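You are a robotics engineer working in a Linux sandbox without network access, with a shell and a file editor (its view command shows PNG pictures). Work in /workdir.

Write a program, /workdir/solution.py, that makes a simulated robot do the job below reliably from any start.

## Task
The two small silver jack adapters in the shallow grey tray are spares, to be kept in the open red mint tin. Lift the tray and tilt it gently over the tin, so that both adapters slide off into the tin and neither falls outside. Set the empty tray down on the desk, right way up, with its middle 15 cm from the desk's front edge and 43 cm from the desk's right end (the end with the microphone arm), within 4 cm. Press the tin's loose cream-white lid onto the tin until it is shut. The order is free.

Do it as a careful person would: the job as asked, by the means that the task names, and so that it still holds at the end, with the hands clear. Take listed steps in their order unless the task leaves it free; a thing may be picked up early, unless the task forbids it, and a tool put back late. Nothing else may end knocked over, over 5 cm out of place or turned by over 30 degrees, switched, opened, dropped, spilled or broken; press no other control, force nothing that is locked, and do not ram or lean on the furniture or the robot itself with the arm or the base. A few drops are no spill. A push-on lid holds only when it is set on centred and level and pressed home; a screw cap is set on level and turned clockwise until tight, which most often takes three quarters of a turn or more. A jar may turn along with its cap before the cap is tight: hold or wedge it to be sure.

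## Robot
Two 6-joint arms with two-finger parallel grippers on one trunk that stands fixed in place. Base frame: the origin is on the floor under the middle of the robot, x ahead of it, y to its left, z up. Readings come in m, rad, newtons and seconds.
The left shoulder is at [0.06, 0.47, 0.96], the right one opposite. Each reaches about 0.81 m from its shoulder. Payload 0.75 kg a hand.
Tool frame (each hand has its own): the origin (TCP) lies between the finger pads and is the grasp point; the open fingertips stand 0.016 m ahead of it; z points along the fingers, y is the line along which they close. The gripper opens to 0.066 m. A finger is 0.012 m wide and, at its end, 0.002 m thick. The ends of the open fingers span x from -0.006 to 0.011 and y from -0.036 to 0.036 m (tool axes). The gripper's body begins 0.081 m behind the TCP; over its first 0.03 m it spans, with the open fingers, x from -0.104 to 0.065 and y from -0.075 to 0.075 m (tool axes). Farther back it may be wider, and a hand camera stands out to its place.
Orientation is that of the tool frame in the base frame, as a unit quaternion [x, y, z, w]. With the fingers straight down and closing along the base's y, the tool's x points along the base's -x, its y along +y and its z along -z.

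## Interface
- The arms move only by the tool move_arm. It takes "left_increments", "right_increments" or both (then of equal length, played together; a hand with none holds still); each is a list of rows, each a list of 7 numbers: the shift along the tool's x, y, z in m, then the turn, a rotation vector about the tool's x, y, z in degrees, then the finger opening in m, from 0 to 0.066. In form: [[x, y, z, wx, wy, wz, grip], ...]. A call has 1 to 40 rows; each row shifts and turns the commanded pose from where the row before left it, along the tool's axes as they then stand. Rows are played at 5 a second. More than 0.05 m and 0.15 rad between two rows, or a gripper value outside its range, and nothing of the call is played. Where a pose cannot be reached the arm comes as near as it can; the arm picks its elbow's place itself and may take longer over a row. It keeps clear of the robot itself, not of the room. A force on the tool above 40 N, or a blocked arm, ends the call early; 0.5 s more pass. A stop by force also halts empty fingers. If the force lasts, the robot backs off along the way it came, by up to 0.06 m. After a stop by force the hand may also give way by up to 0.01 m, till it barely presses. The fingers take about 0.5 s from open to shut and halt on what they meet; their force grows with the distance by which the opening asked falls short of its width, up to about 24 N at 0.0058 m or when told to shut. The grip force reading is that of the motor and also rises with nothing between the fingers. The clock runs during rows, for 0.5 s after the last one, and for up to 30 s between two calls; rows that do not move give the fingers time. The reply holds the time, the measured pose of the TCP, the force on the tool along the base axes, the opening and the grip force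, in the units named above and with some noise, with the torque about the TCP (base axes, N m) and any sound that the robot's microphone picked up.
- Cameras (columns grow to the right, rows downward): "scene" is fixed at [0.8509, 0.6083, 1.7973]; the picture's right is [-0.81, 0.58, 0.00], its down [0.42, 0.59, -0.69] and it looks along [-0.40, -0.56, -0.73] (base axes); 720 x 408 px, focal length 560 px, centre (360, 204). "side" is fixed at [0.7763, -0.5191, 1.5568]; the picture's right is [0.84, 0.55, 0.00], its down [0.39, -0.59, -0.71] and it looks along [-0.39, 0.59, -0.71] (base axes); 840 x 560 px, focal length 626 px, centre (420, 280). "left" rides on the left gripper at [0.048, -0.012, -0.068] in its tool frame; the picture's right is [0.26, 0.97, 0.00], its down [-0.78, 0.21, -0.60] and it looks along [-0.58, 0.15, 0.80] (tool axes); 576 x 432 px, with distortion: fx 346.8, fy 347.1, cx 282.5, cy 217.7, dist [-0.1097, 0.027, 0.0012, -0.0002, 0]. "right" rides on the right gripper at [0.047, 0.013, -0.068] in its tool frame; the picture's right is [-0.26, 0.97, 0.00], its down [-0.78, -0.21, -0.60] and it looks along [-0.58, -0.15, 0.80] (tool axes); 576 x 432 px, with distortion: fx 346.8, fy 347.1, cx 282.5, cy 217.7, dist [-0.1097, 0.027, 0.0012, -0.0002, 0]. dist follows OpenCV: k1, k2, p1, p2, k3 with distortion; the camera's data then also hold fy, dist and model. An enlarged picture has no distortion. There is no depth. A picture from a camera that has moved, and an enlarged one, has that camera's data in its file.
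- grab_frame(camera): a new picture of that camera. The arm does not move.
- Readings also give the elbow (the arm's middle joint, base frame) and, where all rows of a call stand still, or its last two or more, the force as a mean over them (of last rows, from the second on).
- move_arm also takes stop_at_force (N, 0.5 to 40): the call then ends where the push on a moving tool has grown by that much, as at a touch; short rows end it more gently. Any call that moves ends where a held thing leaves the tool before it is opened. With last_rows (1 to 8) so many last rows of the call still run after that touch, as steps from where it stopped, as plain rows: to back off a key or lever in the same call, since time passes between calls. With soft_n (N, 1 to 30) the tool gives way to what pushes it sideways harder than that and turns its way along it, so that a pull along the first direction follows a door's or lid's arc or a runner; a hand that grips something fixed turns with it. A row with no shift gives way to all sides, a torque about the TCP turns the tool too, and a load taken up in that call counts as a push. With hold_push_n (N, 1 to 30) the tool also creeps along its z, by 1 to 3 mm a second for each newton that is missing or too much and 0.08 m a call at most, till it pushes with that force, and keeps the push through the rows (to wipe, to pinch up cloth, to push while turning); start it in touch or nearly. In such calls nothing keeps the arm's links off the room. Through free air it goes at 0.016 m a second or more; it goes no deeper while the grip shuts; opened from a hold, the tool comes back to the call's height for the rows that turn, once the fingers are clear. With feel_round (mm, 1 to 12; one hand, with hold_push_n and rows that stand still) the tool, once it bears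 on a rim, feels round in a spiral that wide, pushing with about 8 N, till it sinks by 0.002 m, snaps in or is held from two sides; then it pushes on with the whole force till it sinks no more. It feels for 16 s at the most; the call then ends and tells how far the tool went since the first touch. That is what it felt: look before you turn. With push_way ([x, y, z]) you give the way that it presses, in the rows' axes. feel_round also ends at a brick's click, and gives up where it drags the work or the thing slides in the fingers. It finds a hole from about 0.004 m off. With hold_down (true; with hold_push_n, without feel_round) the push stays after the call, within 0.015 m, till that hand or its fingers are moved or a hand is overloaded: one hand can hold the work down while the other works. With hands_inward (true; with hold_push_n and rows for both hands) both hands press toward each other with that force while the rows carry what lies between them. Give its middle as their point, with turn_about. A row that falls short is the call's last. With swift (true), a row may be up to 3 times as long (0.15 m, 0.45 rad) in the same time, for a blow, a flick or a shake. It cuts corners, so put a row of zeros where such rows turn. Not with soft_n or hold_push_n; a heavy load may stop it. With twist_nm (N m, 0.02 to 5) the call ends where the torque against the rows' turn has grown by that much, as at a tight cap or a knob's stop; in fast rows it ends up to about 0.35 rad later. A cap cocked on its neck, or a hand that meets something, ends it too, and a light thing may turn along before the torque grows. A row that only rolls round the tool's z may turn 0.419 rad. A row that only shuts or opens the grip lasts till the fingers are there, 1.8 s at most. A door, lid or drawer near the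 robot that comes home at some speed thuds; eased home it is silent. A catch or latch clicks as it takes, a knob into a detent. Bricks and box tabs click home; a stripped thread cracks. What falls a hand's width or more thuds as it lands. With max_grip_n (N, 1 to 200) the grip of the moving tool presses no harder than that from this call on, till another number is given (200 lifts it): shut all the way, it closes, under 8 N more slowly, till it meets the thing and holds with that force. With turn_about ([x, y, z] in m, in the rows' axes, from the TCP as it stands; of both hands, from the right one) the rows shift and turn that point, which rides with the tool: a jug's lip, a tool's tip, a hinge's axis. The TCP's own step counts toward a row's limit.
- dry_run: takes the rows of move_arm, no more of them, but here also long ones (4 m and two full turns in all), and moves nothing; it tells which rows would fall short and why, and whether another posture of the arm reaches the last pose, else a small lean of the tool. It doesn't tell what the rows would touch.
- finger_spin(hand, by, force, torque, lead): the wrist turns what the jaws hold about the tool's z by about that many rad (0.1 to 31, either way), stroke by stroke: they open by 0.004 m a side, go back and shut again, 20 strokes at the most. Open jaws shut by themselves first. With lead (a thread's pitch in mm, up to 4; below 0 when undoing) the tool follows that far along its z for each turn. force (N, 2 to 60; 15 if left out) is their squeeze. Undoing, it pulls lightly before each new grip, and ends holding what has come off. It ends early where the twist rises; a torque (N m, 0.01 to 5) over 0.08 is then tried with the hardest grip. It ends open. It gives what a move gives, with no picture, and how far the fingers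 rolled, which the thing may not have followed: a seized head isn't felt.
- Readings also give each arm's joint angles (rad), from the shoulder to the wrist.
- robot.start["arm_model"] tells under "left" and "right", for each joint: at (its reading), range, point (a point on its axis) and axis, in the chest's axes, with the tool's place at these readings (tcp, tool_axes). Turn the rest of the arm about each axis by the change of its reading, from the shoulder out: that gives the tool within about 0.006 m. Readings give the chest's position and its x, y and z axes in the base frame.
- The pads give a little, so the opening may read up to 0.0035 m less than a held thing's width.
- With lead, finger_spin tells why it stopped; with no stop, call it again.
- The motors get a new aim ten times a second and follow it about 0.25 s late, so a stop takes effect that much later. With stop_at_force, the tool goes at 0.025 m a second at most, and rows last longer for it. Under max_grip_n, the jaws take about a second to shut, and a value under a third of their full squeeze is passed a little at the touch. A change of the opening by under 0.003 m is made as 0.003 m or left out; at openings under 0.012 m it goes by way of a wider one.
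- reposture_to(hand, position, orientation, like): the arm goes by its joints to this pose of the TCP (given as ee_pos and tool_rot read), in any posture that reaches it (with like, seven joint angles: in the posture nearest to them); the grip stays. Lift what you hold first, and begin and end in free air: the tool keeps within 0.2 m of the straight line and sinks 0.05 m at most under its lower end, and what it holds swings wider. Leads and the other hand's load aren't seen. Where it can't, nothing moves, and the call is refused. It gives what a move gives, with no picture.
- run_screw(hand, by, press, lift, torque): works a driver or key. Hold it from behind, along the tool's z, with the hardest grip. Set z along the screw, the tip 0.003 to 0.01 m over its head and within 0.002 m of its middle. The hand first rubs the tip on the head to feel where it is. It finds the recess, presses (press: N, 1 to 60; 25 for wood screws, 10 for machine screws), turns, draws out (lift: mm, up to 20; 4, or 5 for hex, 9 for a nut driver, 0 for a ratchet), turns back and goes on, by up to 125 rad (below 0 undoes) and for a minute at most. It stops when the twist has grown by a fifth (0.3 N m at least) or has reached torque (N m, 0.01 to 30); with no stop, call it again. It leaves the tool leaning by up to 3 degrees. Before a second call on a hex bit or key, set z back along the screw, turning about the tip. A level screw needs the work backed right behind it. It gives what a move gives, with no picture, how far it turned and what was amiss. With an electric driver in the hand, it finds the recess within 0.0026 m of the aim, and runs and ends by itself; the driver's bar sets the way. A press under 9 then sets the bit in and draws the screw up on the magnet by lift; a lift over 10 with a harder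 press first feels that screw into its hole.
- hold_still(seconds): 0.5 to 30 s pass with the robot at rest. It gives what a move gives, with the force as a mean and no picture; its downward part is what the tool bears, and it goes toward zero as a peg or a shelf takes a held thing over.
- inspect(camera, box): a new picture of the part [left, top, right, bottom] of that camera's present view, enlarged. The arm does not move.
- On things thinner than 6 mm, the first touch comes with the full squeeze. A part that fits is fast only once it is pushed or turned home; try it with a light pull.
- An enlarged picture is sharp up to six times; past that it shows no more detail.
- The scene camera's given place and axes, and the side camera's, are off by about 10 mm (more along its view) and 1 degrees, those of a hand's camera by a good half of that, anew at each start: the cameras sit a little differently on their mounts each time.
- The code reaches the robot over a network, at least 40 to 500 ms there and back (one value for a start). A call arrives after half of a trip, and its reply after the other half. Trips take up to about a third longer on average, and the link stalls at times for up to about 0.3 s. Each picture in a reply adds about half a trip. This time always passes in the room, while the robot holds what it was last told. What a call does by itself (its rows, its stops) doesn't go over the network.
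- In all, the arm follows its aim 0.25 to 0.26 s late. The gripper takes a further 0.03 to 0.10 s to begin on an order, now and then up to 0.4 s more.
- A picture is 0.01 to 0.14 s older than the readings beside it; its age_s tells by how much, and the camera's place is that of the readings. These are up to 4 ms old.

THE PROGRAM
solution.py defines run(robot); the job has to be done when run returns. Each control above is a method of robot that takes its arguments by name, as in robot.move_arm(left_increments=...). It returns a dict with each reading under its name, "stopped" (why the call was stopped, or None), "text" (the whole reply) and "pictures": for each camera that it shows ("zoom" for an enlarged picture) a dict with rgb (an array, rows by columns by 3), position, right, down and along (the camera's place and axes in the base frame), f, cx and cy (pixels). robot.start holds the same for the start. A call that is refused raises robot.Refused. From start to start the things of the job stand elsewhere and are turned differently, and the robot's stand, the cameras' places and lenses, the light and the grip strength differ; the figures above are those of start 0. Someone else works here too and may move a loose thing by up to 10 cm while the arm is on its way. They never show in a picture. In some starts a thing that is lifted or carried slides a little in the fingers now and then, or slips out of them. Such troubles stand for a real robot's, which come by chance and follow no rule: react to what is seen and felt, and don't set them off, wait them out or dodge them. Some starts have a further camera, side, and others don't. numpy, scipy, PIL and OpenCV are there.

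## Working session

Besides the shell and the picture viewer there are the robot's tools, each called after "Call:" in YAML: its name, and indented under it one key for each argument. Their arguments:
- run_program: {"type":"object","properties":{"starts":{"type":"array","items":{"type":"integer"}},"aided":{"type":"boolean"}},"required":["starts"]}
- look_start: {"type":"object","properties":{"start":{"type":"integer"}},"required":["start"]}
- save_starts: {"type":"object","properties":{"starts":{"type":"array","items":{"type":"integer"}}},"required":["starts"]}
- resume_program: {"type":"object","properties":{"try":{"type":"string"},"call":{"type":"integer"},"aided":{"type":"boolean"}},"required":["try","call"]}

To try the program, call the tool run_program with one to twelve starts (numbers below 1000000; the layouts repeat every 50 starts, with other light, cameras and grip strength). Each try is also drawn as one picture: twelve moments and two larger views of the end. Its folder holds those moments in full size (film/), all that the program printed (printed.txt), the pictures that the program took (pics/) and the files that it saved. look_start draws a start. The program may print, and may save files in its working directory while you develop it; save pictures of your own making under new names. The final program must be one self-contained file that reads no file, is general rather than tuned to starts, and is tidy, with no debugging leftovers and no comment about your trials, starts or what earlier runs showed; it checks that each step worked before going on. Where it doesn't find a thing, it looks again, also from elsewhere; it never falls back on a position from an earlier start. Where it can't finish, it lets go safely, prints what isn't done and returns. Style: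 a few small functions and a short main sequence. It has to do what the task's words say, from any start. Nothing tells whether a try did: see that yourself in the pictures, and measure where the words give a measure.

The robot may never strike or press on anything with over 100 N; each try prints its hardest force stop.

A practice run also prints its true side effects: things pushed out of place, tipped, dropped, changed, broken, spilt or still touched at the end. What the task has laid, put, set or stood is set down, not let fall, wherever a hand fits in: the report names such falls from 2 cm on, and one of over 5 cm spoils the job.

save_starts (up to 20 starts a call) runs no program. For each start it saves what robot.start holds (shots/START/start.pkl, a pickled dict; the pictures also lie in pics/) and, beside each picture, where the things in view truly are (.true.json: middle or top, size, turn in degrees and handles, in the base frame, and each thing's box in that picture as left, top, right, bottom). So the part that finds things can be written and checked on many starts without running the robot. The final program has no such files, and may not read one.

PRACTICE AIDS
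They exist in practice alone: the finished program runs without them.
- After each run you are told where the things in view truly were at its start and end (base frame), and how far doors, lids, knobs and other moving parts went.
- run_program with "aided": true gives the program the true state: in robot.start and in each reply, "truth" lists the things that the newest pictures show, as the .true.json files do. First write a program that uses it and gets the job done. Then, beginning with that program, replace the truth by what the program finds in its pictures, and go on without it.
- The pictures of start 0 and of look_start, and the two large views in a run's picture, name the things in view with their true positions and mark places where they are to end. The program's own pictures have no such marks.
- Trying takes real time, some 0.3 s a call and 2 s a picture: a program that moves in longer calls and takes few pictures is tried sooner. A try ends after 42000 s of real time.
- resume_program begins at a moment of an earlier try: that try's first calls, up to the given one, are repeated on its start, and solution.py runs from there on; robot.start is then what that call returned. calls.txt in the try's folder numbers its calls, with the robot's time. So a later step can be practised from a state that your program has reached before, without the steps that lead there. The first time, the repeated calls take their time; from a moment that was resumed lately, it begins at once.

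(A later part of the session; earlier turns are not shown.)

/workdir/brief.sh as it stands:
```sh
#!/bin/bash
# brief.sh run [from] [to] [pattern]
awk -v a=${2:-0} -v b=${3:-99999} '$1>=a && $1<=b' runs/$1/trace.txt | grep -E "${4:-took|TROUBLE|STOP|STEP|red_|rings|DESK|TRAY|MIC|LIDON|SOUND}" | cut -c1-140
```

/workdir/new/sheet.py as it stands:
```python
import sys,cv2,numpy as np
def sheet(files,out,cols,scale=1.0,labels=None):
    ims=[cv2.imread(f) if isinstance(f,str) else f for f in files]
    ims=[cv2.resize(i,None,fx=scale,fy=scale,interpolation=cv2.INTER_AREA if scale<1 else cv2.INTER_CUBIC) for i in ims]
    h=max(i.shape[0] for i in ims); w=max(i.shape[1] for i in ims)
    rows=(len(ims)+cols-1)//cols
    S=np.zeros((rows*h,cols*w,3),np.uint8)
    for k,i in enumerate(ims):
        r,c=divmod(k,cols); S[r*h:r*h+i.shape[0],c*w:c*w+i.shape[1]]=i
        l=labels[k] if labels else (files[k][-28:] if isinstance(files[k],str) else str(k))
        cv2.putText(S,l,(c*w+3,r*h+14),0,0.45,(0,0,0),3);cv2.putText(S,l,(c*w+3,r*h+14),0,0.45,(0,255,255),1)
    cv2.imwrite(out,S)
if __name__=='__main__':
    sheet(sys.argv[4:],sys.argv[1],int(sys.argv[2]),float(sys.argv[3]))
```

```bash
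cd /workdir && cat src/e_job.py; cat src/log.py src/dev.py
```

```text
# ---------------------------------------------------------------- the job

TRAY_GOAL = shift(0.15, 0.43)  # from the desk's front right corner
TRAY_TURN = turn('z', 65)  # how the tray is turned at its goal
WORK = turn('z', 85)  # how the tin is turned while it is filled and shut
POUR_GRASP = pinch(-(TRAY.length - TRAY_WALL) / 2, 0, TRAY_FLOOR + 0.012, -90, -25)
# Views of the desk: its front edge's angle above the camera's axis, and the way from its end.
DESK_VIEWS = ((28, 0.25), (30, 0.23), (26, 0.25), (32, 0.21),
              (28, 0.21), (24, 0.29), (34, 0.23), (30, 0.3))
TILTS = (65, 70, 78, 86, 93, 100, 107, 114, 120)  # the tray's rim holds the adapters back till late
LEANS = (10, 20, 30, 40, 50)
WALLS = (0, 90, 180, 270)


def end_grasp(z, flip, lean, skew=0):
    """A grasp across the tin or its lid, near one end so that the camera sees past it."""
    return turn('z', flip) @ pinch(-0.02, 0, z, skew, lean)


def wall_grasp(shape, thickness, z, wall, flip, lean):
    """A pinch of the wall at the heading wall; on the tin past its middle, to clear the next."""
    across = shape.width if wall % 180 else shape.length
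    past = 0.008 * np.sign(flip) if shape is TIN else 0
    return turn('z', wall) @ pinch((across - thickness) / 2, past, z, flip, lean)


def tipped(angle):
    """The tray tilted toward its lip (the wall at +y), with that at y = 0 and its foot at z = 0."""
    tray = turn('x', -angle)
    low = apply(tray, TRAY.hulls[0])[:, 2].min()
    lip = apply(tray, (0, TRAY.width / 2 - TRAY_WALL, TRAY.height))
    return shift(0, -lip[1], -low) @ tray


def pouring(angle, along=None):
    """The tray's pose in the tin's frame, with the adapter that is due to leave over the opening.

    The one farther from the lip comes to lie on the other and leaves first.
    """
    first, second = along or (0, 0)
    x = first + (second - first) * np.interp(angle, (100, 114), (0.2, 0.8))
    gap = np.interp(angle, (65, 86), (0.032, 0.015))
    return shift(-x, -0.011, TIN.height + gap) @ tipped(angle)


def pour_way(tray, tin, angle):
    """The tray's way from the desk to above the tin; it is tilted by the angle while still low."""
    lip = tray @ inv(tipped(0))
    return [*(LIFT @ lip @ tipped(a) for a in (0, angle / 2, angle)),
            shift(z=0.1) @ lip @ tipped(angle), tin @ pouring(angle)]


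class Job(Handler):
    """The steps of the job. Each raises Trouble unless it worked, and may then be tried again."""

    def __init__(self, robot):
        super().__init__(robot)
        self.faults = Trouble, robot.Refused, ValueError, cv2.error  # a picture may be unusable
        self.goal = None  # the tray's
        self.along = None  # where the adapters were last seen in the tray
        self.tilted = False  # whether pouring has begun
        self.both_in = False  # whether both adapters have been seen in the tin

    @property
    def emptied(self):
        return self.tilted and self.along is None

    @property
    def lid_on_tin(self):
        return self.at['lid'][2, 3] > DESK + 0.03

    # ------------------------------------------------------------ finding the things

    def survey(self):
        """Calibrate the hands' cameras; find the tray and its goal, the lid and the tin."""
        for side, xs in (('right', (0.19, 0.23, 0.15)), ('left', (0.29, 0.25, 0.33))):
            self.arms[side].calibrate(hand(x, -0.21 * SIGN[side], 1.08, -20, 5) for x in xs)
        self.search(self.arms['right'], TRAY, 0.25, shift(0.45, -0.13, DESK) @ TRAY_TURN)
        self.goal = self.measure_desk()
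        self.front = shift(*self.goal[:3, 3]) @ shift(-0.15, 0.115)
        front, arm = self.front[0, 3], self.use('left')
        self.search(arm, LID, 0.2, shift(front + 0.1, 0.15, DESK))
        self.search(arm, TIN, 0.25, shift(front + 0.18, 0.05, DESK))
        self.examine(arm, LID)

    def view_desk(self, corner, pitch, aside, least, slack):
        """The tray and the desk's corner in one view, aimed by where the corner should be."""
        arm, x, y, height = self.use('right'), 0.1, corner[1, 3] + aside, 0.44
        ahead = height * np.tan(np.arctan2(corner[0, 3] - x, height) + np.radians(pitch))
        self.park(arm)
        arm.opening = 0
        arm.move(arm.aimed((x, y, DESK + height), (x + ahead, y, DESK)), rest=3)
        tray, picture = find(arm, TRAY, self.at['tray'], 0.14, least), arm.look()
        if abs(picture.height(tray) - picture.height(shift(z=DESK - 0.005))) > slack:
            raise Trouble('the tray is not seen at the height of the desk')
        return tray, desk_corner(picture, tray)

    def measure_desk(self):
        """The tray's goal, from two views of the desk that agree and a close one of the tray."""
        corner, ways = shift(-0.16, -0.54) @ self.at['tray'], []
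        for limits, view in product(((0.65, 0.013), (0.55, 0.022)), DESK_VIEWS):
            with suppress(Trouble):
                tray, corner = self.view_desk(corner, *view, *limits)
                way = (TRAY_GOAL - inv(corner) @ tray)[:2, 3]
                if any(norm(way - earlier) < 0.012 for earlier in ways):
                    return shift(*self.at['tray'][:2, 3] + way, DESK) @ TRAY_TURN
                self.examine_tray()
                ways.append(way)
        raise Trouble('the tray and the edges of the desk are not seen together')

    def examine_tray(self):
        """See from close by where the tray stands and what lies in it."""
        arm = self.use('right')
        T = facing(self.examine(arm, TRAY), TRAY_TURN)
        self.at['tray'] = facing(self.at['tray'], T)
        self.along = adapters_along(arm.look(TRAY, T, 0.005), T)

    # ------------------------------------------------------------ placing the tray and the tin

    def tray_plans(self):
        """Ways to take the tray to its goal; best by a short wall, where no adapter rolls."""
        way = [LIFT @ LIFT @ self.goal, self.goal]
        for lean, wall, flip in product((20, 35, 50), WALLS, (90, -90)):
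            grasp = wall_grasp(TRAY, TRAY_WALL, TRAY_FLOOR + 0.012, wall, flip, lean)
            yield Plan('right', grasp, TRAY_WALL, way, lean + wall % 180)

    def place_tray(self):
        """Shift the tray until it is seen at its goal."""
        for _ in range(4):
            self.examine_tray()
            miss = inv(self.goal) @ self.at['tray']
            if norm(miss[:2, 3]) < 0.022 and (self.emptied or abs(heading(miss)) < 12):
                return
            self.carry(TRAY, self.tray_plans, 0.01)
        raise Trouble('the tray does not get to its goal')

    def bother(self, tin):
        """How hard it is to fill and shut the tin at a pose: 0 at best, inf if impossible."""
        tin = facing(tin, WORK)
        lid = ON_TIN @ tin @ end_grasp(0.011, 180, 30)
        crowding = max(0.17 - apart(tin, self.at['tray']), 0.115 - apart(tin, self.at['lid']), 0)
        if abs(heading(tin) - heading(WORK)) > 12 or tin[0, 3] < 0.4 or crowding > 0.035:
            return np.inf
        return (600 * crowding + self.strain('left', LIFT @ lid, lid)
                + self.strain('right', *(tin @ pouring(a) @ POUR_GRASP for a in TILTS[1::4])))

    def tin_plans(self):
        """Ways to take the tin, across it or else by a wall, to the place of least bother."""
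        ys = sorted(np.arange(-0.1, 0.07, 0.01), key=abs)
        places = [shift(x, y, DESK) @ WORK for x in (0.43, 0.455) for y in ys]
        bother, work = min(((self.bother(T), T) for T in places), key=lambda pair: pair[0])
        goals = work, work @ turn('z', 180)
        for skew, lean, side, goal in product((0, 12, -12), LEANS, SIGN, goals):
            way, cost = [LIFT @ goal, goal], lean + 2 * abs(skew) + bother
            for flip in (0, 180):
                yield Plan(side, end_grasp(0.052, flip, lean, skew), TIN.width, way, cost)
            for wall, flip in product(WALLS, (90 + skew, -90 + skew)):
                grasp = wall_grasp(TIN, TIN_WALL, 0.062, wall, flip, lean)
                yield Plan(side, grasp, TIN_WALL, way, cost + 40)

    def ready_tin(self):
        """Bring the tin to where both arms reach it well."""
        for _ in range(4):
            if self.bother(self.at['tin']) < 25:
                self.examine(self.use('left'), TIN)
                if self.bother(self.at['tin']) < 25:
                    return
            self.carry(TIN, self.tin_plans)
        raise Trouble('the tin does not get to a good place')

    # ------------------------------------------------------------ pouring

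    def pour_plans(self):
        """The one way to take the tray for pouring."""
        tray, tin = self.at['tray'], facing(self.at['tin'], WORK)
        return [Plan('right', POUR_GRASP, TRAY_WALL, pour_way(tray, tin, TILTS[0]))]

    def pour(self):
        """Tilt the tray over the tin and set it down again."""
        self.ready_tin()
        arm, tin = self.use('right'), facing(self.at['tin'], WORK)
        arm.move(arm.viewpoint(tin @ shift(z=TIN.height / 2)), rest=2)
        tin = level(find(arm, TIN, tin, 0.06))
        _, home = self.take(TRAY, self.pour_plans)
        self.tilted = True
        tin, grasp = self.tilt_tray(home, shift(z=(home - tin)[2, 3] + 0.01) @ tin)
        tin = shift(z=0.02) @ tin
        way = tin @ pouring(TILTS[-1], self.along), *pour_way(home, tin, 90)[::-1]
        arm.follow(*(T @ grasp for T in way))
        arm.put(home @ grasp)

    def adapter_plans(self, place):
        """Ways to take an adapter from the desk to a place."""
        for lean, flip, goal in product(LEANS[:3], (0, 180), (place, place @ turn('z', 180))):
            grasp = turn('z', flip) @ pinch(0, 0, 0.011, 0, lean)
            yield Plan('right', grasp, ADAPTER.width, [LIFT @ goal, goal], lean)

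    def gather(self):
        """Lay adapters that have fallen on the desk back into the tray, side by side."""
        arm = self.use('right')
        for _ in range(2):
            try:
                self.search(arm, ADAPTER, 0.25, self.at['tray'], self.at['tin'])
            except Trouble:
                return
            self.examine_tray()
            place = self.at['tray'] @ shift(np.clip(np.mean(self.along or 0), -0.04, 0.04))
            self.carry(ADAPTER, partial(self.adapter_plans, place))

    def fill_tin(self):
        """Pour until both adapters are seen in the tin, or none is left on the tray or the desk."""
        if self.tilted:
            self.gather()
        self.place_tray()
        if not self.emptied:
            self.pour()
            self.examine_tray()
            self.both_in = self.emptied and self.look_into_tin()
            if not self.both_in:
                raise Trouble('the adapters are not both seen in the tin')

    def watch_tin(self, angle):
        """The tin as the left camera sees it from where a tray with that tilt is not edge-on."""
        arm, near = self.arms['left'], facing(self.at['tin'], WORK)
        eye = (0.24, 0.15, 0.24) if angle < 90 else (0.19, 0.2, 0.21)
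        arm.move(arm.aimed(apply(near, eye), apply(near, (0, -0.025, 0.155))), rest=2)
        tin = find(arm, TIN, near, 0.05)
        if apart(tin, near) > 0.03:
            raise Trouble('the tin has been moved')
        return tin

    def tilt_tray(self, home, tin):
        """Tilt the held tray step by step, each time until the left camera sees it in its place.

        Returns the tin's pose and the grasp on the tray as they then hold for the right arm.
        """
        arm, grasp = self.arms['right'], POUR_GRASP
        self.watch_tin(TILTS[0])
        arm.lift()
        arm.follow(*(T @ grasp for T in pour_way(home, tin, TILTS[0])[1:]))
        for angle in TILTS:
            aim, span = pouring(angle, self.along), 0.03 if angle < 75 else 0.015
            for tolerance in (0.008, 0.01, 0.012, 0.015):
                arm.nudge(tin @ aim @ grasp, speed=0.05 if angle < 80 else 0.025)
                arm.settle(tin @ aim @ grasp, within=0.003)
                seen = self.watch_tin(angle)
                guess = seen @ inv(tin) @ arm.pose @ inv(grasp)
                tray = inv(seen) @ sight(self.arms['left'], TILTED_TRAY, guess, 0.3, span,
                                         turns=(-10, 0, 10, 20), axis='x')
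                tin = shift(*(arm.pose - tin @ tray @ grasp)[:3, 3]) @ tin
                grasp = inv(tin @ tray) @ arm.pose
                if norm((tray - aim)[:3, 3]) < tolerance:
                    break
            else:
                raise Trouble('the tray does not get to its place over the tin')
        return tin, grasp

    def look_into_tin(self):
        """Whether both adapters are seen in the tin from straight above."""
        tin = self.at['tin']
        arm, yaw = (self.use('right'), 0) if tin[1, 3] < 0.02 else (self.use('left'), 180)
        view, both = arm.viewpoint(tin @ shift(z=TIN.height / 2)), False
        arm.opening = OPEN
        arm.move(view, rest=0)
        for aside in (0, 0.01, -0.01):
            camera = shift(*tin[:3, 3] + (aside, 0, 0.22)) @ turn('z', yaw) @ turn('x', 180)
            above = camera @ inv(arm.mount)
            if not both and stretch(arm.side, view, above) < np.inf:
                arm.move(above)
                arm.settle(above, 0.004, 0.01)
                arm.move(rest=2)
                with suppress(Trouble):
                    tin = sight(arm, TIN, tin, 0.5, 0.025)
                    both = holds_two(arm.look(TIN, tin), tin)
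        arm.move(view, rest=0)
        return both

    # ------------------------------------------------------------ shutting the tin

    def lid_plans(self):
        """Ways to take the lid, from the desk or from the tin, to above the tin."""
        above = LIFT @ (self.at['lid'] if self.lid_on_tin else ON_TIN @ self.at['tin'])
        risen = shift(z=(above - self.at['lid'])[2, 3]) @ self.at['lid']
        for lean, flip in product(LEANS, (0, 180)):
            goal = facing(above, WORK) @ turn('z', 180 + flip)
            yield Plan('left', end_grasp(0.011, flip, lean), LID.width, [risen, goal], lean)

    def set_lid(self, plan, T):
        """Set the held lid on the tin, steered by the camera's view of both. Returns its pose."""
        arm, sunk = self.arms['left'], shift(z=(T - self.at['lid'])[2, 3])
        grasp = inv(sight(arm, HELD_LID, arm.pose @ inv(plan.grasp), 0.3, 0.008)) @ arm.pose
        tin, span = sunk @ plan.way[-1] @ inv(LIFT @ ON_TIN), 0.025
        backed_off = tin @ ON_TIN @ shift(z=0.008) @ grasp @ shift(z=-0.02)
        arm.follow(sunk @ plan.way[0] @ grasp, backed_off)
        for _ in range(5):
            arm.move(rest=2)
            lid = sight(arm, HELD_LID, arm.pose @ inv(grasp), 0.3, 0.006)
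            tin = sight(arm, SHADED_TIN, tin, 0.4, span, hidden=apply(lid, AROUND_LID))
            grasp, span = inv(lid) @ arm.pose, 0.008
            goal = tin @ ON_TIN @ shift(z=0.016) @ grasp
            miss = inv(goal @ inv(grasp)) @ lid
            if norm(miss[:2, 3]) < 0.0012 and miss[2, 3] < 0.006 and abs(heading(miss)) < 1.5:
                break
            arm.settle(goal, 0.001, 0.004)
        self.note(TIN, facing(tin, self.at['tin']), self.at['tin'])
        self.at['lid'] = ON_TIN @ self.at['tin']
        return arm.put(shift(z=-0.016) @ goal, within=0.0015) @ inv(grasp)

    def press_lid(self, lid):
        """Press on the lid's middle with the shut fingers."""
        arm = self.arms['left']
        arm.set_fingers(0)
        top = shift(*lid[:3, 3]) @ pinch(0, 0, LID.height + 0.011, -55, 25)
        arm.touch_down(top)
        arm.press()
        arm.settle(LIFT @ top, 0.005, 0.008)

    def shut_tin(self):
        """Set the lid on the tin and press until it snaps; one that lifts the tin is shut."""
        if not self.lid_on_tin:
            self.ready_tin()
            self.both_in = self.both_in or self.look_into_tin()
        self.homes.setdefault('tin', ('left', self.at['tin']))
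        plan, T = self.take(LID, self.lid_plans)
        arm = self.arms['left']
        standing = arm.look()
        arm.lift()
        self.ear.shut = self.lid_on_tin and red_unchanged(standing, arm.look()) > 0.8
        if self.ear.shut:
            arm.put(T @ plan.grasp)
        else:
            self.press_lid(self.set_lid(plan, T))
        if not self.ear.shut:
            raise Trouble('the lid is not heard to snap home')

    def return_plans(self, seen):
        """Ways to take the shut tin to its first place, or else a little short of it or turned."""
        home = reread(self.homes['tin'][1], seen, self.at['lid'])
        for short, angle in product((0, 0.012, 0.024, 0.034), (0, 10, -10, 20, -20)):
            goal = shift(-short) @ home @ turn('z', angle) @ ON_TIN
            way, cost = [LIFT @ goal, goal], 2000 * short + 3 * abs(angle)
            for lean, side, flip in product(LEANS, SIGN, (0, 180)):
                grasp = end_grasp(0.0001 * (lean - 30), flip, lean)  # the pads on the lid's sides
                yield Plan(side, grasp, LID.width, way, cost + lean)

    def tin_at_home(self, distance, angle):
        """Whether the shut tin stands near its first place, for the arm that saw it there."""
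        side, home = self.homes['tin']
        self.examine(self.use(side), LID)
        miss = inv(ON_TIN @ home) @ facing(self.at['lid'], home)
        return norm(miss[:3, 3]) < distance and abs(heading(miss)) < angle

    def return_tin(self):
        """Put the shut tin back where it stood, or as near to that as an arm reaches."""
        if not self.ear.shut:
            self.shut_tin()
        if not self.tin_at_home(0.02, 12):
            self.carry(LID, partial(self.return_plans, self.at['lid']))
            if not (self.ear.shut and self.tin_at_home(0.042, 25)):
                raise Trouble('the tin is not back in its place with its lid shut')

    # ------------------------------------------------------------ trouble

    def attempt(self, step, tries=10):
        """Do a step; after trouble, let go safely and try it anew."""
        for _ in range(tries):
            try:
                step()
                return True
            except self.faults as trouble:
                print(f'Trouble: {trouble}.')
                self.clear()
        return False

    def clear(self):
        """Free both hands and take them off the desk."""
        for arm in self.arms.values():
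            for _ in range(3):
                with suppress(*self.faults):
                    arm.let_go()
                    self.park(arm)
                    break


def run(robot):
    job = Job(robot)
    steps = [(job.survey, 'finding the things'),
             (job.fill_tin, 'pouring the adapters into the tin'),
             (job.place_tray, 'setting the tray down at its goal'),
             (job.shut_tin, 'shutting the tin'),
             (job.return_tin, 'putting the tin back with its lid shut')]
    try:
        while steps and job.attempt(steps[0][0]):
            steps.pop(0)
    finally:
        job.clear()
    if steps:
        print(f'Not done: {", ".join(name for _, name in steps)}.')
    elif job.both_in:
        print('The job is done.')
    else:
        print('All steps are done, but the adapters could not both be made out in the tin.')

import sys,traceback,time
_fit,_marks,_run,_corner,_refine=fit,adapters_along,run,desk_corner,refine
OUT=open('trace.txt','w')
def say(*a): print(TRUTH.get('call'),*a,file=OUT,flush=True)
def mm(v): return ','.join('%.0f'%(x*1000) for x in v)
def show(T): return mm(T[:3,3])+'/'+','.join('%.0f'%a for a in Rotation.from_matrix(T[:3,:3]).as_euler('xyz',degrees=True))
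def fit(picture,shape,guess,span=0.02,turns=(0,),axis='z',sway=0.08,hidden=None,shown=0.2):
    T,q=_fit(picture,shape,guess,span,turns,axis,sway,hidden,shown)
    f=sys._getframe(3);tag=f.f_code.co_name if f.f_code.co_name!='find' else f.f_back.f_code.co_name
    name='tilted' if shape is TILTED_TRAY else shape.name
    keep(tag,picture,T=T,shape=name,seen=q,guess=guess,span=span,turns=turns,sway=sway,hidden=hidden,call=TRUTH['call'])
    try: t=true(shape.name);e='E %s/%.0f'%(mm(apply(T,(0,0,shape.height/2))-apply(t,(0,0,shape.height/2))),heading(inv(facing(t,T))@T))
    except Exception: e=''
    say('#%d'%(len(LOG)-1),tag,name,'%.2f'%q,show(T),'G',mm((T-guess)[:3,3]),e)
    return T,q
_fingers=fit_fingers
def fit_fingers(picture,tool,opening):
    T,q=_fingers(picture,tool,opening)
    keep('cal',picture,seen=q,tool=T);say('#%d'%(len(LOG)-1),'cal %.2f'%q,mm((inv(picture.pose)@tool-inv(picture.pose)@T)[:3,3]))
    return T,q
def probe(eye,angle):
    t=eye.robot.grab_frame(camera='left').get('truth')
    if not t: return
    g=lambda n:[x for x in t if x['name']==n]
    if not(g('mint tin') and g('badge blank tray')): return
    tin=facing(true('tin',t),WORK);tr_=g('badge blank tray')[0];th=tr_['tilt'];c=apply(inv(tin),tr_['centre']);R=turn('x',-th)
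    lip=c+apply(R,(0,.0475,.007));low=c[2]+min(apply(R,(0,.05,.007))[2],apply(R,(0,.05,-.007))[2])-.07
    say('POUR',angle,th,'tin',mm(tin[:2,3]),'lip',mm(lip[:2]),'gap',mm([low]),'ad',[mm(apply(inv(tin),x['centre'])) for x in g('jack adapter')])
_bar=spot_adapter
def spot_adapter(picture,near,radius):
    try: T=_bar(picture,near,radius)
    except Trouble: keep('bar',picture);say('#%d'%(len(LOG)-1),'bar none');raise
    keep('bar',picture,T=T,shape='adapter');say('#%d'%(len(LOG)-1),'bar',show(T));return T
def adapters_along(picture,tray):
    m=_marks(picture,tray);keep('marks',picture,T=tray,shape='tray',seen=m[0] if m else 0);say('#%d'%(len(LOG)-1),'marks',m and mm(m));return m
_below=reddish_below
def reddish_below(picture,lid):
    r=_below(picture,lid);keep('below',picture,T=lid,shape='lid',seen=r);say('#%d'%(len(LOG)-1),'below',r);return r
_red=red_unchanged
def red_unchanged(a,b):
    r=_red(a,b);say('red_unchanged %.2f'%r);return r
_rings=holds_two
def holds_two(picture,tin):
    n=_rings(picture,tin);keep('above',picture,T=tin,shape='tin',seen=n);say('#%d'%(len(LOG)-1),'rings',n);return n
_sight=sight
def sight(arm,shape,guess,least,span=0.02,**o):
    if shape is TILTED_TRAY: probe(arm,sys._getframe(1).f_locals['angle'])
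    return _sight(arm,shape,guess,least,span,**o)
def desk_corner(picture,tray):
    keep('desk',picture,T=tray,shape='tray');return _corner(picture,tray)
def wrap(cls,name,after=None):
    f=getattr(cls,name)
    def g(s,*a,**k):
        try: r=f(s,*a,**k)
        except Trouble as t: say(name,'TROUBLE',t);raise
        if after: after(s,r,*a,**k)
        return r
    g.__name__=name;setattr(cls,name,g)
def state():
    return [(n,mm(true(n)[:3,3]),round(heading(true(n)))) for n in('tin','lid') if NAMES[n] in TRUTH['all']]
wrap(Arm,'touch_down',lambda s,r,goal,*a:say('touch',s.side,mm((s.pose-goal)[:3,3]),round(s.reading[s.side+'_contact_force'][2])))
wrap(Arm,'grip',lambda s,r,w:say('grip',s.side,s.width))
wrap(Arm,'press',lambda s,r:say('press',s.reading['stopped']))
MOV=open('moves.txt','w')
def mv(s,r,*a,**k):
    f=sys._getframe(3);n=f.f_code.co_name+'<'+f.f_back.f_code.co_name+'<'+f.f_back.f_back.f_code.co_name
    print(TRUTH['call'],s.side[0],n,'pose',','.join('%.1f'%(x*1000) for x in s.pose[:3,3]),'cmd-pose',mm((s.command-s.pose)[:3,3]),'F',np.round(s.reading[s.side+'_contact_force']).astype(int).tolist(),'q',np.degrees(s.reading[s.side+'_joint angles']).round().astype(int).tolist(),'lag',s.lag.round(1).tolist(),'w',s.width,file=MOV,flush=True)
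wrap(Arm,'move',mv)
wrap(Arm,'anchor',lambda s,r:say('ANCHOR',s.side,mm(s.pose[:3,3]),mm((s.command-s.pose)[:3,3]),sys._getframe(6).f_code.co_name))
_move=Arm.move
def move(s,*poses,**k):
    if s.side=='right' and poses and 'studio desk' in TRUTH['all']:
        P=[s.command,*poses];way=[T for A,B in zip(P,P[1:]) for T in between(A,B,.02)]
        g=cdist(np.vstack([forearm('right',T) for T in way]),MICROPHONE+np.r_[TRUTH['all']['studio desk']['top']]-(.18,.172,0)).min()
        if g<.088: say('MIC',round(g*1000),sys._getframe(1).f_code.co_name)
    return _move(s,*poses,**k)
Arm.move=move
wrap(Job,'take',lambda s,r,shape,p:say('took',shape.name,r[0].side,'lean %.0f'%(180-tilt(r[0].grasp)),'to',show(r[0].way[-1]) if r[0].way else ''))
def deskrel(): return mm(true('tray')[:2,3]-np.array(TRUTH['all']['studio desk']['top'][:2])+[.18,.72]) if 'studio desk' in TRUTH['all'] else ''
wrap(Job,'view_desk',lambda s,r,*a:say('DESK',a[1:],'tray rel',show(inv(r[1])@r[0]),'true',deskrel()))
wrap(Job,'examine_tray',lambda s,r:say('TRAY miss',s.goal is not None and show(inv(s.goal)@s.at['tray']),'true',deskrel()))
wrap(Job,'attempt',lambda s,r,step,*a:say('==== STEP',step.__name__,r,state()))
def lidprobe(s,r,*a):
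    t=s.arms['left'].robot.grab_frame(camera='left').get('truth')
    if t:
        try: say('LIDON',show(inv(facing(true('tin',t),WORK))@facing(true('lid',t),WORK)))
        except Exception: pass
wrap(Job,'set_lid',lidprobe)
wrap(Arm,'play',lambda s,r,*a: r and say('STOP',s.side,'elbow %.0f'%s.joints[2],r[:80]))
def run(robot):
    try: _run(Spy(robot))
    finally: dump()


# ---- dev
import pickle
np.set_printoptions(precision=4,suppress=True,linewidth=200)
LOG=[];TRUTH={}
def show(T): return 'mm %s deg %s'%((T[:3,3]*1000).round(1),Rotation.from_matrix(T[:3,:3]).as_euler('xyz',degrees=True).round(1))
NAMES={'tin':'mint tin','lid':'mint tin lid','tray':'badge blank tray'}
def true(n,truth=None):
    t=[t for t in (truth or TRUTH['all'].values()) if t['name']==NAMES.get(n,n)][0]
    return shift(*(np.array(t['centre'])-[0,0,t['size'][2]/2]))@turn('z',t['yaw'])
class Spy:
    def __init__(s,robot):
        s.robot=robot;s.start=robot.start;s.Refused=robot.Refused;TRUTH['all']={};s.note(robot.start);s.n=0
    def note(s,r):
        for t in r.get('truth') or []: TRUTH['all'][t['name']]=t
        if r.get('truth'): TRUTH['last']=r['truth']
        for k,p in (r.get('pictures') or {}).items(): TRUTH['pic']=p
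        TRUTH['time']=r.get('time_s')
        for line in r.get('text','').split('\n'):
            if 'say' in globals() and any(w in line.lower() for w in ('click','thud','sound','heard','slip')): say('SOUND',line[:200])
    def __getattr__(s,k):
        f=getattr(s.robot,k)
        def g(**a):
            r=f(**a);s.note(r);s.n+=1;TRUTH['call']=s.n;return r
        return g
def keep(tag,picture,**k): LOG.append(dict(tag=tag,pic=TRUTH['pic'],pose=picture.pose,truth=dict(TRUTH['all']),last=TRUTH.get('last'),**k))
def dump():
    for e in LOG: e['pic']=dict(e['pic'],rgb=None,jpg=cv2.imencode('.jpg',e['pic']['rgb'],[cv2.IMWRITE_JPEG_QUALITY,97,cv2.IMWRITE_JPEG_SAMPLING_FACTOR,cv2.IMWRITE_JPEG_SAMPLING_FACTOR_444])[1])
    pickle.dump(LOG,open('log.pkl','wb'))
def tr(robot,names=('mint tin','mint tin lid'),cam='scene'):
    t=robot.grab_frame(camera=cam)['truth']
    print('TRUTH',[(x['name'][-4:],x['centre'],x['yaw'],x['tilt']) for x in t if x['name'] in names]);return t
```

```bash
cd /workdir && ./brief.sh 062_start125 0 9999 "took|TROUBLE|STOP|STEP|red_|rings|LIDON|SOUND|press|touch" | tail -80; cat runs/062_start125/printed.txt
```

```text
23 view_desk TROUBLE the edges of the desk are not seen
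39 ==== STEP survey True [('tin', '598,13,800', 69), ('lid', '500,100,800', -90)]
59 touch right 2,1,2 9
60 took tray right lean 20 to 494,-296,800/0,0,65
70 touch right 2,2,-0 7
91 took tin right lean 50 to 430,-10,800/0,0,85
103 touch right 2,-0,2 6
124 took tin right lean 20 to 430,-10,800/0,0,85
135 touch right 1,1,1 9
163 touch right -0,2,-13 19
164 took tray right lean 25 to 478,-48,947/-65,0,77
248 touch right 0,2,2 10
261 #57 rings True
262 ==== STEP fill_tin True [('tin', '431,-11,800', 79), ('lid', '500,100,800', -90)]
266 ==== STEP place_tray True [('tin', '431,-11,800', 79), ('lid', '500,100,800', -90)]
285 touch left 1,-0,-0 5
286 took lid left lean 30 to 435,-37,895/0,0,76
312 touch left 2,-1,23 3
316 LIDON -17,-13,70/0,0,-3
328 touch left 1,-1,-0 7
340 press None
356 took lid left lean 50 to 446,-71,895/0,0,74
360 red_unchanged 0.27
382 touch left 1,-1,-0 6
386 LIDON 9,-2,70/0,0,-1
396 touch left 1,-1,2 5
403 STOP left elbow 57 stopped in row 1 (left hand): the force on the tool passed its limit at 40 N (th
403 move TROUBLE the left arm has stopped in row 1 (left hand): the force on the tool passed its limit at 40 N (the readings are from after 
403 press stopped in row 1 (left hand): the force on the tool passed its limit at 40 N (the readings are from after the stop); the commanded
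419 took lid left lean 50 to 443,-46,895/0,0,78
423 red_unchanged 0.50
448 touch left 0,-1,1 6
452 LIDON 10,1,70/0,0,-0
462 touch left 1,-2,2 7
470 STOP left elbow 55 stopped in row 1 (left hand): the force on the tool passed its limit at 40 N (th
470 move TROUBLE the left arm has stopped in row 1 (left hand): the force on the tool passed its limit at 40 N (the readings are from after 
470 press stopped in row 1 (left hand): the force on the tool passed its limit at 40 N (the readings are from after the stop); the commanded
487 took lid left lean 50 to 445,-45,895/0,0,73
491 red_unchanged 0.52
518 touch left 0,-1,0 6
522 LIDON 7,0,70/0,0,-1
532 touch left 1,-1,2 2
541 STOP left elbow 53 stopped in row 1 (left hand): the force on the tool passed its limit at 43 N (th
541 move TROUBLE the left arm has stopped in row 1 (left hand): the force on the tool passed its limit at 43 N (the readings are from after 
541 press stopped in row 1 (left hand): the force on the tool passed its limit at 43 N (the readings are from after the stop); the commanded
559 took lid left lean 50 to 449,-52,895/0,0,71
563 red_unchanged 0.44
600 touch left -1,-1,-0 3
604 LIDON 9,-0,70/0,0,0
614 touch left 1,-2,1 9
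624 press None
640 took lid left lean 50 to 454,-53,895/0,0,68
644 red_unchanged 0.50
677 touch left 0,-1,1 7
681 LIDON -0,0,71/0,0,-1
691 touch left 1,-2,2 9
695 SOUND heard: snap
698 press None
699 ==== STEP shut_tin True [('tin', '454,-43,800', 70), ('lid', '454,-43,870', -111)]
722 took lid right lean 50 to 605,20,870/0,0,64
735 touch right -0,1,-5 7
742 ==== STEP return_tin True [('tin', '613,7,800', 63), ('lid', '613,7,870', -118)]
Trouble: the lid is not heard to snap home.
Trouble: the lid is not heard to snap home.
Trouble: the lid is not heard to snap home.
Trouble: the lid is not heard to snap home.
Trouble: the lid is not heard to snap home.
The job is done.
```

```bash
cd /workdir && ./brief.sh 062_start129 0 9999 "took|TROUBLE|STOP|STEP|red_|rings|LIDON|SOUND|press|touch|grip" | tail -60; echo; ./brief.sh 062_start130 0 9999 "took|TROUBLE|STOP|STEP|red_|rings|LIDON|SOUND|press|touch|grip" | tail -40
```

```text
34 ==== STEP survey True [('tin', '534,-26,800', -110), ('lid', '450,100,800', -90)]
55 touch right 1,2,-7 6
56 grip right 0.0024
56 took tray right lean 20 to 445,-309,800/0,0,65
67 touch right 1,1,1 6
85 grip right 0.049
85 took tin right lean 30 to 430,-30,800/0,0,85
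98 touch right 0,1,-2 7
122 touch right -1,1,-5 15
123 grip right 0.0024
123 took tray right lean 25 to 483,-50,947/-65,0,86
237 touch right -0,1,2 12
250 #61 rings True
251 ==== STEP fill_tin True [('tin', '431,-30,800', -88), ('lid', '450,100,800', -90)]
270 touch right 4,2,-6 8
271 grip right 0.0024
271 took tray right lean 20 to 445,-309,800/0,0,65
282 touch right 2,1,-0 7
289 ==== STEP place_tray True [('tin', '431,-30,800', -88), ('lid', '450,100,800', -90)]
305 touch left 1,-1,5 7
306 grip TROUBLE the left hand has missed its grasp
306 take TROUBLE the left hand has missed its grasp
325 touch left 1,-0,5 8
326 grip TROUBLE the left hand has missed its grasp
326 take TROUBLE the left hand has missed its grasp
349 touch left -0,-1,-7 11
350 grip left 0.0525
350 took lid left lean 20 to 441,-44,895/0,0,88
377 touch left 1,-1,0 12
381 LIDON 0,0,71/0,0,3
389 touch left 1,-2,2 9
393 SOUND heard: snap
397 press None
398 ==== STEP shut_tin True [('tin', '433,-30,800', -88), ('lid', '433,-30,870', -84)]
412 grip right 0.0522
412 took lid right lean 30 to 542,-30,870/0,0,64
425 touch right 1,1,-2 5
431 ==== STEP return_tin True [('tin', '538,-31,800', -115), ('lid', '538,-31,870', -111)]

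33 ==== STEP survey True [('tin', '470,31,800', -11), ('lid', '400,150,800', -90)]
53 touch right 2,1,-5 9
54 grip right 0.0024
54 took tray right lean 20 to 396,-251,800/0,0,65
63 touch right 3,2,6 8
86 grip left 0.0488
86 took tin left lean 30 to 430,-0,800/0,0,-95
98 touch left 1,-2,4 10
123 touch right 1,1,-7 8
124 grip right 0.0024
124 took tray right lean 25 to 481,-5,947/-65,0,85
202 touch right -0,1,2 11
215 #48 rings True
216 ==== STEP fill_tin True [('tin', '431,11,800', -98), ('lid', '400,150,800', -90)]
220 ==== STEP place_tray True [('tin', '431,11,800', -98), ('lid', '400,150,800', -90)]
238 touch left 1,-0,-2 10
239 grip left 0.0516
239 took lid left lean 20 to 437,-2,895/0,0,-95
263 touch left 0,-2,5 8
267 LIDON -3,-0,70/0,0,0
279 touch left 1,-1,-3 7
289 press None
306 grip left 0.0516
306 took lid left lean 30 to 434,1,895/0,0,-95
310 red_unchanged 0.35
333 touch left 1,-1,2 8
337 LIDON 0,0,71/0,0,0
348 touch left 1,-2,-2 6
352 SOUND heard: snap
355 press None
356 ==== STEP shut_tin True [('tin', '429,12,800', -98), ('lid', '429,12,870', -98)]
372 grip left 0.0516
372 took lid left lean 30 to 477,19,870/0,0,-8
375 STOP left elbow 75 stopped in row 18 (left hand): the held thing left the tool; the commanded pose 
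375 move TROUBLE the left arm has stopped in row 18 (left hand): the held thing left the tool; the commanded pose is now the measured one
393 grip left 0.0512
393 took lid left lean 30 to 478,20,870/0,0,-8
406 touch left 1,-0,-6 7
412 ==== STEP return_tin True [('tin', '476,26,800', -11), ('lid', '476,26,870', -10)]
```

```bash
cd /workdir && awk '$1>=262 && $1<=700' runs/062_start125/trace.txt | cut -c1-150 | grep -v "^[0-9]* STOP\|TROUBLE" | head -120
```

```text
262 ==== STEP fill_tin True [('tin', '431,-11,800', 79), ('lid', '500,100,800', -90)]
265 #58 examine tray 0.71 479,-294,797/-3,3,69 G -2,-6,-3 E 5,6,-3/7
266 #59 marks None
266 TRAY miss -4,15,0/0,0,4 true 134,430
266 ==== STEP place_tray True [('tin', '431,-11,800', 79), ('lid', '500,100,800', -90)]
271 #60 examine tin 0.90 435,-37,808/4,-2,-104 G -18,22,8 E 2,-24,8/-3
274 #61 examine lid 0.93 505,81,808/-4,2,87 G -8,5,8 E 4,-19,8/-3
276 #62 take lid 0.92 507,90,798/-4,2,89 G 2,9,-9 E 6,-10,-2/-1
285 touch left 1,-0,-0 5
286 grip left 0.052
286 took lid left lean 30 to 435,-37,895/0,0,76
290 #63 set_lid lid 0.67 507,93,822/-4,1,86 G 0,3,0 E 2,-7,0/-2
294 #64 set_lid lid 0.68 437,-27,896/0,-0,77 G 0,0,0 E -0,-12,3/-1
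295 #65 set_lid tin 0.48 445,-51,774/-4,2,73 G 10,-14,-26 E 13,-38,-27/-6
299 #66 set_lid lid 0.76 443,-53,873/-5,2,73 G -1,-2,-0 E -1,-13,3/-1
300 #67 set_lid tin 0.47 449,-63,776/-2,0,76 G 4,-12,3 E 13,-39,-24/-2
302 #68 set_lid lid 0.75 443,-54,873/-5,2,73 G 0,1,-0 E -1,-12,3/-1
303 #69 set_lid tin 0.54 450,-64,780/-3,1,76 G 1,-1,4 E 13,-40,-20/-2
305 #70 set_lid lid 0.76 443,-54,873/-5,2,73 G 0,0,0 E -0,-13,3/-1
306 #71 set_lid tin 0.55 450,-65,780/-3,1,76 G 0,-0,0 E 13,-41,-20/-2
308 #72 set_lid lid 0.76 443,-54,873/-5,2,73 G 0,-0,0 E -0,-13,3/-1
309 #73 set_lid tin 0.55 450,-64,781/-3,1,76 G -0,1,0 E 13,-40,-19/-2
312 touch left 2,-1,23 3
316 LIDON -17,-13,70/0,0,-3
328 touch left 1,-1,-0 7
340 press None
348 #74 examine lid 0.94 446,-71,880/-4,2,74 G -10,8,10 E -1,-22,10/-3
350 #75 take lid 0.97 451,-62,870/-4,2,77 G 6,9,-10 E 5,-13,0/0
353 #76 close_in lid 0.77 449,-62,870/-4,1,78 G -2,-0,-0 E 3,-13,0/1
356 grip left 0.052
356 took lid left lean 50 to 446,-71,895/0,0,74
360 red_unchanged 0.27
361 #77 set_lid lid 0.76 447,-69,894/-4,1,77 G -2,-7,5 E -1,-19,2/1
365 #78 set_lid lid 0.86 448,-56,889/1,-0,74 G -0,-0,-0 E -2,-20,2/0
366 #79 set_lid tin 0.43 441,-42,800/-3,2,79 G -5,29,-1 E 4,-11,-0/-2
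369 #80 set_lid lid 0.77 435,-37,887/-3,2,79 G 0,-0,0 E 0,-17,1/0
370 #81 set_lid tin 0.58 444,-38,800/-4,0,81 G 3,4,0 E 6,-8,-0/-0
373 #82 set_lid lid 0.77 438,-37,887/-4,1,81 G -0,0,-0 E -0,-17,1/0
374 #83 set_lid tin 0.71 443,-38,800/-4,-0,81 G -0,0,0 E 6,-8,0/-0
382 touch left 1,-1,-0 6
386 LIDON 9,-2,70/0,0,-1
396 touch left 1,-1,2 5
403 press stopped in row 1 (left hand): the force on the tool passed its limit at 40 N (the readings are from after the stop); the commanded pose is n
410 #84 examine lid 0.94 443,-46,880/-4,2,78 G -10,7,10 E -1,-21,10/-3
412 #85 take lid 0.91 449,-34,870/-4,3,80 G 7,12,-11 E 6,-10,-0/-1
415 #86 close_in lid 0.71 448,-32,869/-4,2,82 G -2,2,-1 E 4,-8,-1/1
419 grip left 0.052
419 took lid left lean 50 to 443,-46,895/0,0,78
423 red_unchanged 0.50
424 #87 set_lid lid 0.79 445,-42,897/-4,0,81 G -2,-10,1 E 1,-17,1/1
428 #88 set_lid lid 0.80 444,-30,890/-0,0,78 G -0,-0,-0 E -0,-18,0/1
429 #89 set_lid tin 0.53 450,-40,799/-4,-0,77 G 7,6,0 E 6,-9,-1/1
434 #90 set_lid lid 0.78 444,-39,885/-4,0,77 G 0,-1,0 E -1,-18,0/0
435 #91 set_lid tin 0.74 448,-39,800/-4,-0,76 G -1,1,0 E 5,-9,-0/0
438 #92 set_lid lid 0.82 443,-38,885/-4,-0,76 G 0,0,-0 E -1,-19,-0/1
439 #93 set_lid tin 0.66 449,-40,799/-4,-0,76 G 0,-1,-0 E 5,-9,-1/0
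448 touch left 0,-1,1 6
452 LIDON 10,1,70/0,0,-0
462 touch left 1,-2,2 7
470 press stopped in row 1 (left hand): the force on the tool passed its limit at 40 N (the readings are from after the stop); the commanded pose is n
477 #94 examine lid 0.95 445,-45,880/-4,2,73 G -7,7,10 E 0,-21,10/-2
479 #95 take lid 0.99 449,-36,869/-4,2,76 G 5,9,-10 E 5,-12,-1/1
482 #96 close_in lid 0.77 447,-36,869/-4,1,76 G -2,-1,-0 E 3,-13,-1/1
487 grip left 0.052
487 took lid left lean 50 to 445,-45,895/0,0,73
491 red_unchanged 0.52
492 #97 set_lid lid 0.82 446,-41,896/-4,0,74 G -1,-4,3 E -1,-17,1/0
496 #98 set_lid lid 0.82 448,-29,889/0,-0,72 G -0,0,-0 E -2,-18,0/0
497 #99 set_lid tin 0.61 451,-47,800/-4,1,74 G 7,-3,1 E 5,-12,0/-0
500 #100 set_lid lid 0.80 448,-34,886/-4,1,74 G 3,9,-0 E 1,-8,1/-0
501 #101 set_lid tin 0.81 451,-45,801/-4,0,74 G 0,2,0 E 5,-10,0/0
504 #102 set_lid lid 0.81 445,-53,888/-5,0,74 G -3,-10,0 E -1,-17,1/0
505 #103 set_lid tin 0.63 450,-44,801/-3,-0,74 G -1,1,0 E 4,-9,1/0
508 #104 set_lid lid 0.81 445,-43,887/-3,-0,74 G 0,-0,-0 E -2,-18,1/0
509 #105 set_lid tin 0.77 451,-45,800/-4,0,74 G 1,-2,-1 E 5,-11,0/0
518 touch left 0,-1,0 6
522 LIDON 7,0,70/0,0,-1
532 touch left 1,-1,2 2
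541 press stopped in row 1 (left hand): the force on the tool passed its limit at 43 N (the readings are from after the stop); the commanded pose is n
548 #106 examine lid 0.93 449,-52,880/-4,2,71 G -8,8,10 E 1,-22,10/-3
550 #107 take lid 0.99 453,-44,870/-4,2,74 G 4,8,-10 E 5,-14,-0/0
554 #108 close_in lid 0.79 451,-43,870/-4,1,74 G -2,1,0 E 3,-13,-0/0
559 grip left 0.052
559 took lid left lean 50 to 449,-52,895/0,0,71
563 red_unchanged 0.44
564 #109 set_lid lid 0.81 450,-50,898/-4,1,72 G -2,-6,2 E -2,-18,2/0
568 #110 set_lid lid 0.84 454,-37,889/0,-0,71 G -0,0,-0 E -2,-19,1/1
569 #111 set_lid tin 0.61 456,-52,801/-4,1,71 G 7,-0,1 E 5,-13,1/0
573 #112 set_lid lid 0.78 454,-41,888/-5,1,71 G 4,10,0 E 1,-8,1/0
574 #113 set_lid tin 0.73 456,-50,800/-4,0,71 G -0,2,-0 E 5,-11,0/0
578 #114 set_lid lid 0.83 447,-58,886/-4,-1,71 G -3,-10,-0 E -2,-18,2/0
579 #115 set_lid tin 0.79 455,-50,801/-3,-0,71 G -1,0,1 E 4,-11,1/0
582 #116 set_lid lid 0.79 453,-39,886/-3,0,71 G 3,10,0 E 1,-8,1/0
583 #117 set_lid tin 0.76 456,-51,801/-4,0,71 G 1,-1,-0 E 5,-12,1/0
587 #118 set_lid lid 0.81 447,-58,886/-4,0,71 G -3,-10,-0 E -2,-18,1/0
588 #119 set_lid tin 0.74 455,-49,801/-3,-0,72 G -1,1,0 E 4,-11,1/1
600 touch left -1,-1,-0 3
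604 LIDON 9,-0,70/0,0,0
614 touch left 1,-2,1 9
624 press None
631 #120 examine lid 0.92 454,-53,879/-5,2,68 G -7,8,9 E 1,-22,9/-3
633 #121 take lid 1.00 457,-46,870/-4,2,71 G 3,7,-9 E 4,-15,-0/0
636 #122 close_in lid 0.77 456,-46,870/-4,1,72 G -2,1,-0 E 2,-14,-0/1
640 grip left 0.052
640 took lid left lean 50 to 454,-53,895/0,0,68
644 red_unchanged 0.50
645 #123 set_lid lid 0.80 455,-52,895/-4,1,70 G -2,-5,3 E -2,-17,2/1
649 #124 set_lid lid 0.86 461,-38,889/0,-0,69 G 0,0,-0 E -2,-18,1/1
650 #125 set_lid tin 0.62 460,-56,801/-5,2,69 G 5,-3,1 E 4,-14,1/-0
653 #126 set_lid lid 0.80 457,-41,886/-5,2,69 G 3,9,-0 E 1,-9,2/1
654 #127 set_lid tin 0.74 460,-52,801/-4,0,69 G -0,4,-0 E 4,-11,1/0
657 #128 set_lid lid 0.81 455,-50,888/-5,0,69 G 0,-0,0 E 1,-9,1/0
658 #129 set_lid tin 0.68 460,-52,801/-3,-0,71 G -0,0,0 E 5,-12,1/2
661 #130 set_lid lid 0.83 451,-60,885/-3,-0,71 G -3,-9,-0 E -2,-19,1/1
662 #131 set_lid tin 0.77 459,-52,801/-3,-0,70 G -0,0,0 E 4,-11,1/1
666 #132 set_lid lid 0.83 458,-41,887/-4,-0,69 G 3,9,0 E 1,-9,1/0
667 #133 set_lid tin 0.74 460,-53,801/-4,0,69 G 0,-1,-0 E 5,-12,1/0
677 touch left 0,-1,1 7
681 LIDON -0,0,71/0,0,-1
691 touch left 1,-2,2 9
```

```bash
cd /workdir && cat pick.py show.py; python3 pick.py 062_start125 64,65,66,67,77,78,80,100,102 3 0.8
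```

```text
from show import *
L=logs(sys.argv[1])[0][1];ims=[];lab=[]
for i in map(int,sys.argv[2].split(',')):
    e=L[i];im=bgr(e)
    if 'T' in e: overlay(im,pic(e),SH[e['shape']],e['T'])
    ims.append(im);lab.append(f"{i} {e['tag']} {e.get('seen',0):.2f}")
sheet(ims,'v/a.png',int(sys.argv[3]),float(sys.argv[4]),lab)
from libdev import *
from sheet import sheet
import glob,sys
def load(f):
    L=pickle.load(open(f,'rb'))
    for e in L:
        if e['pic']['rgb'] is None: e['pic']['rgb']=cv2.imdecode(e['pic']['jpg'],1)
    return L
def logs(pat): return [(d.split('/')[-1],load(d+'/log.pkl')) for d in sorted(glob.glob('runs/'+pat)) if glob.glob(d+'/log.pkl')]
def pic(e): p=Picture(e['pic']);p.pose=e['pose'];return p
def bgr(e): return np.ascontiguousarray(e['pic']['rgb'][:,:,::-1])
def overlay(im,p,shape,T,col=(255,0,0)):
    X,N=trace(p,tray_edges(p,T) if shape is TRAY else silhouette(p,shape.hulls[0],T),T,shape.length/30)
    for u in p.project(apply(T,X)): cv2.circle(im,tuple(np.round(u*8).astype(int).tolist()),8,col,-1,cv2.LINE_AA,3)
    return im
SH={s.name:s for s in(TIN,LID,TRAY,ADAPTER)};SH['tilted']=TILTED_TRAY
if __name__=='__main__':
    ims,lab=[],[]
    for n,L in logs(sys.argv[1]):
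        for i,e in enumerate(L):
            if any(t in e['tag'] for t in sys.argv[2].split(',')):
                im=bgr(e)
                if 'T' in e: overlay(im,pic(e),SH[e['shape']],e['T'])
                ims.append(im);lab.append(f"{n[4:]} {i} {e['tag']} {e.get('seen',0):.2f}")
    k=int(sys.argv[5]) if len(sys.argv)>5 else 0
    sheet(ims[k:k+24],'v/a.png',int(sys.argv[3]),float(sys.argv[4]),lab[k:k+24]);print(len(ims))
```

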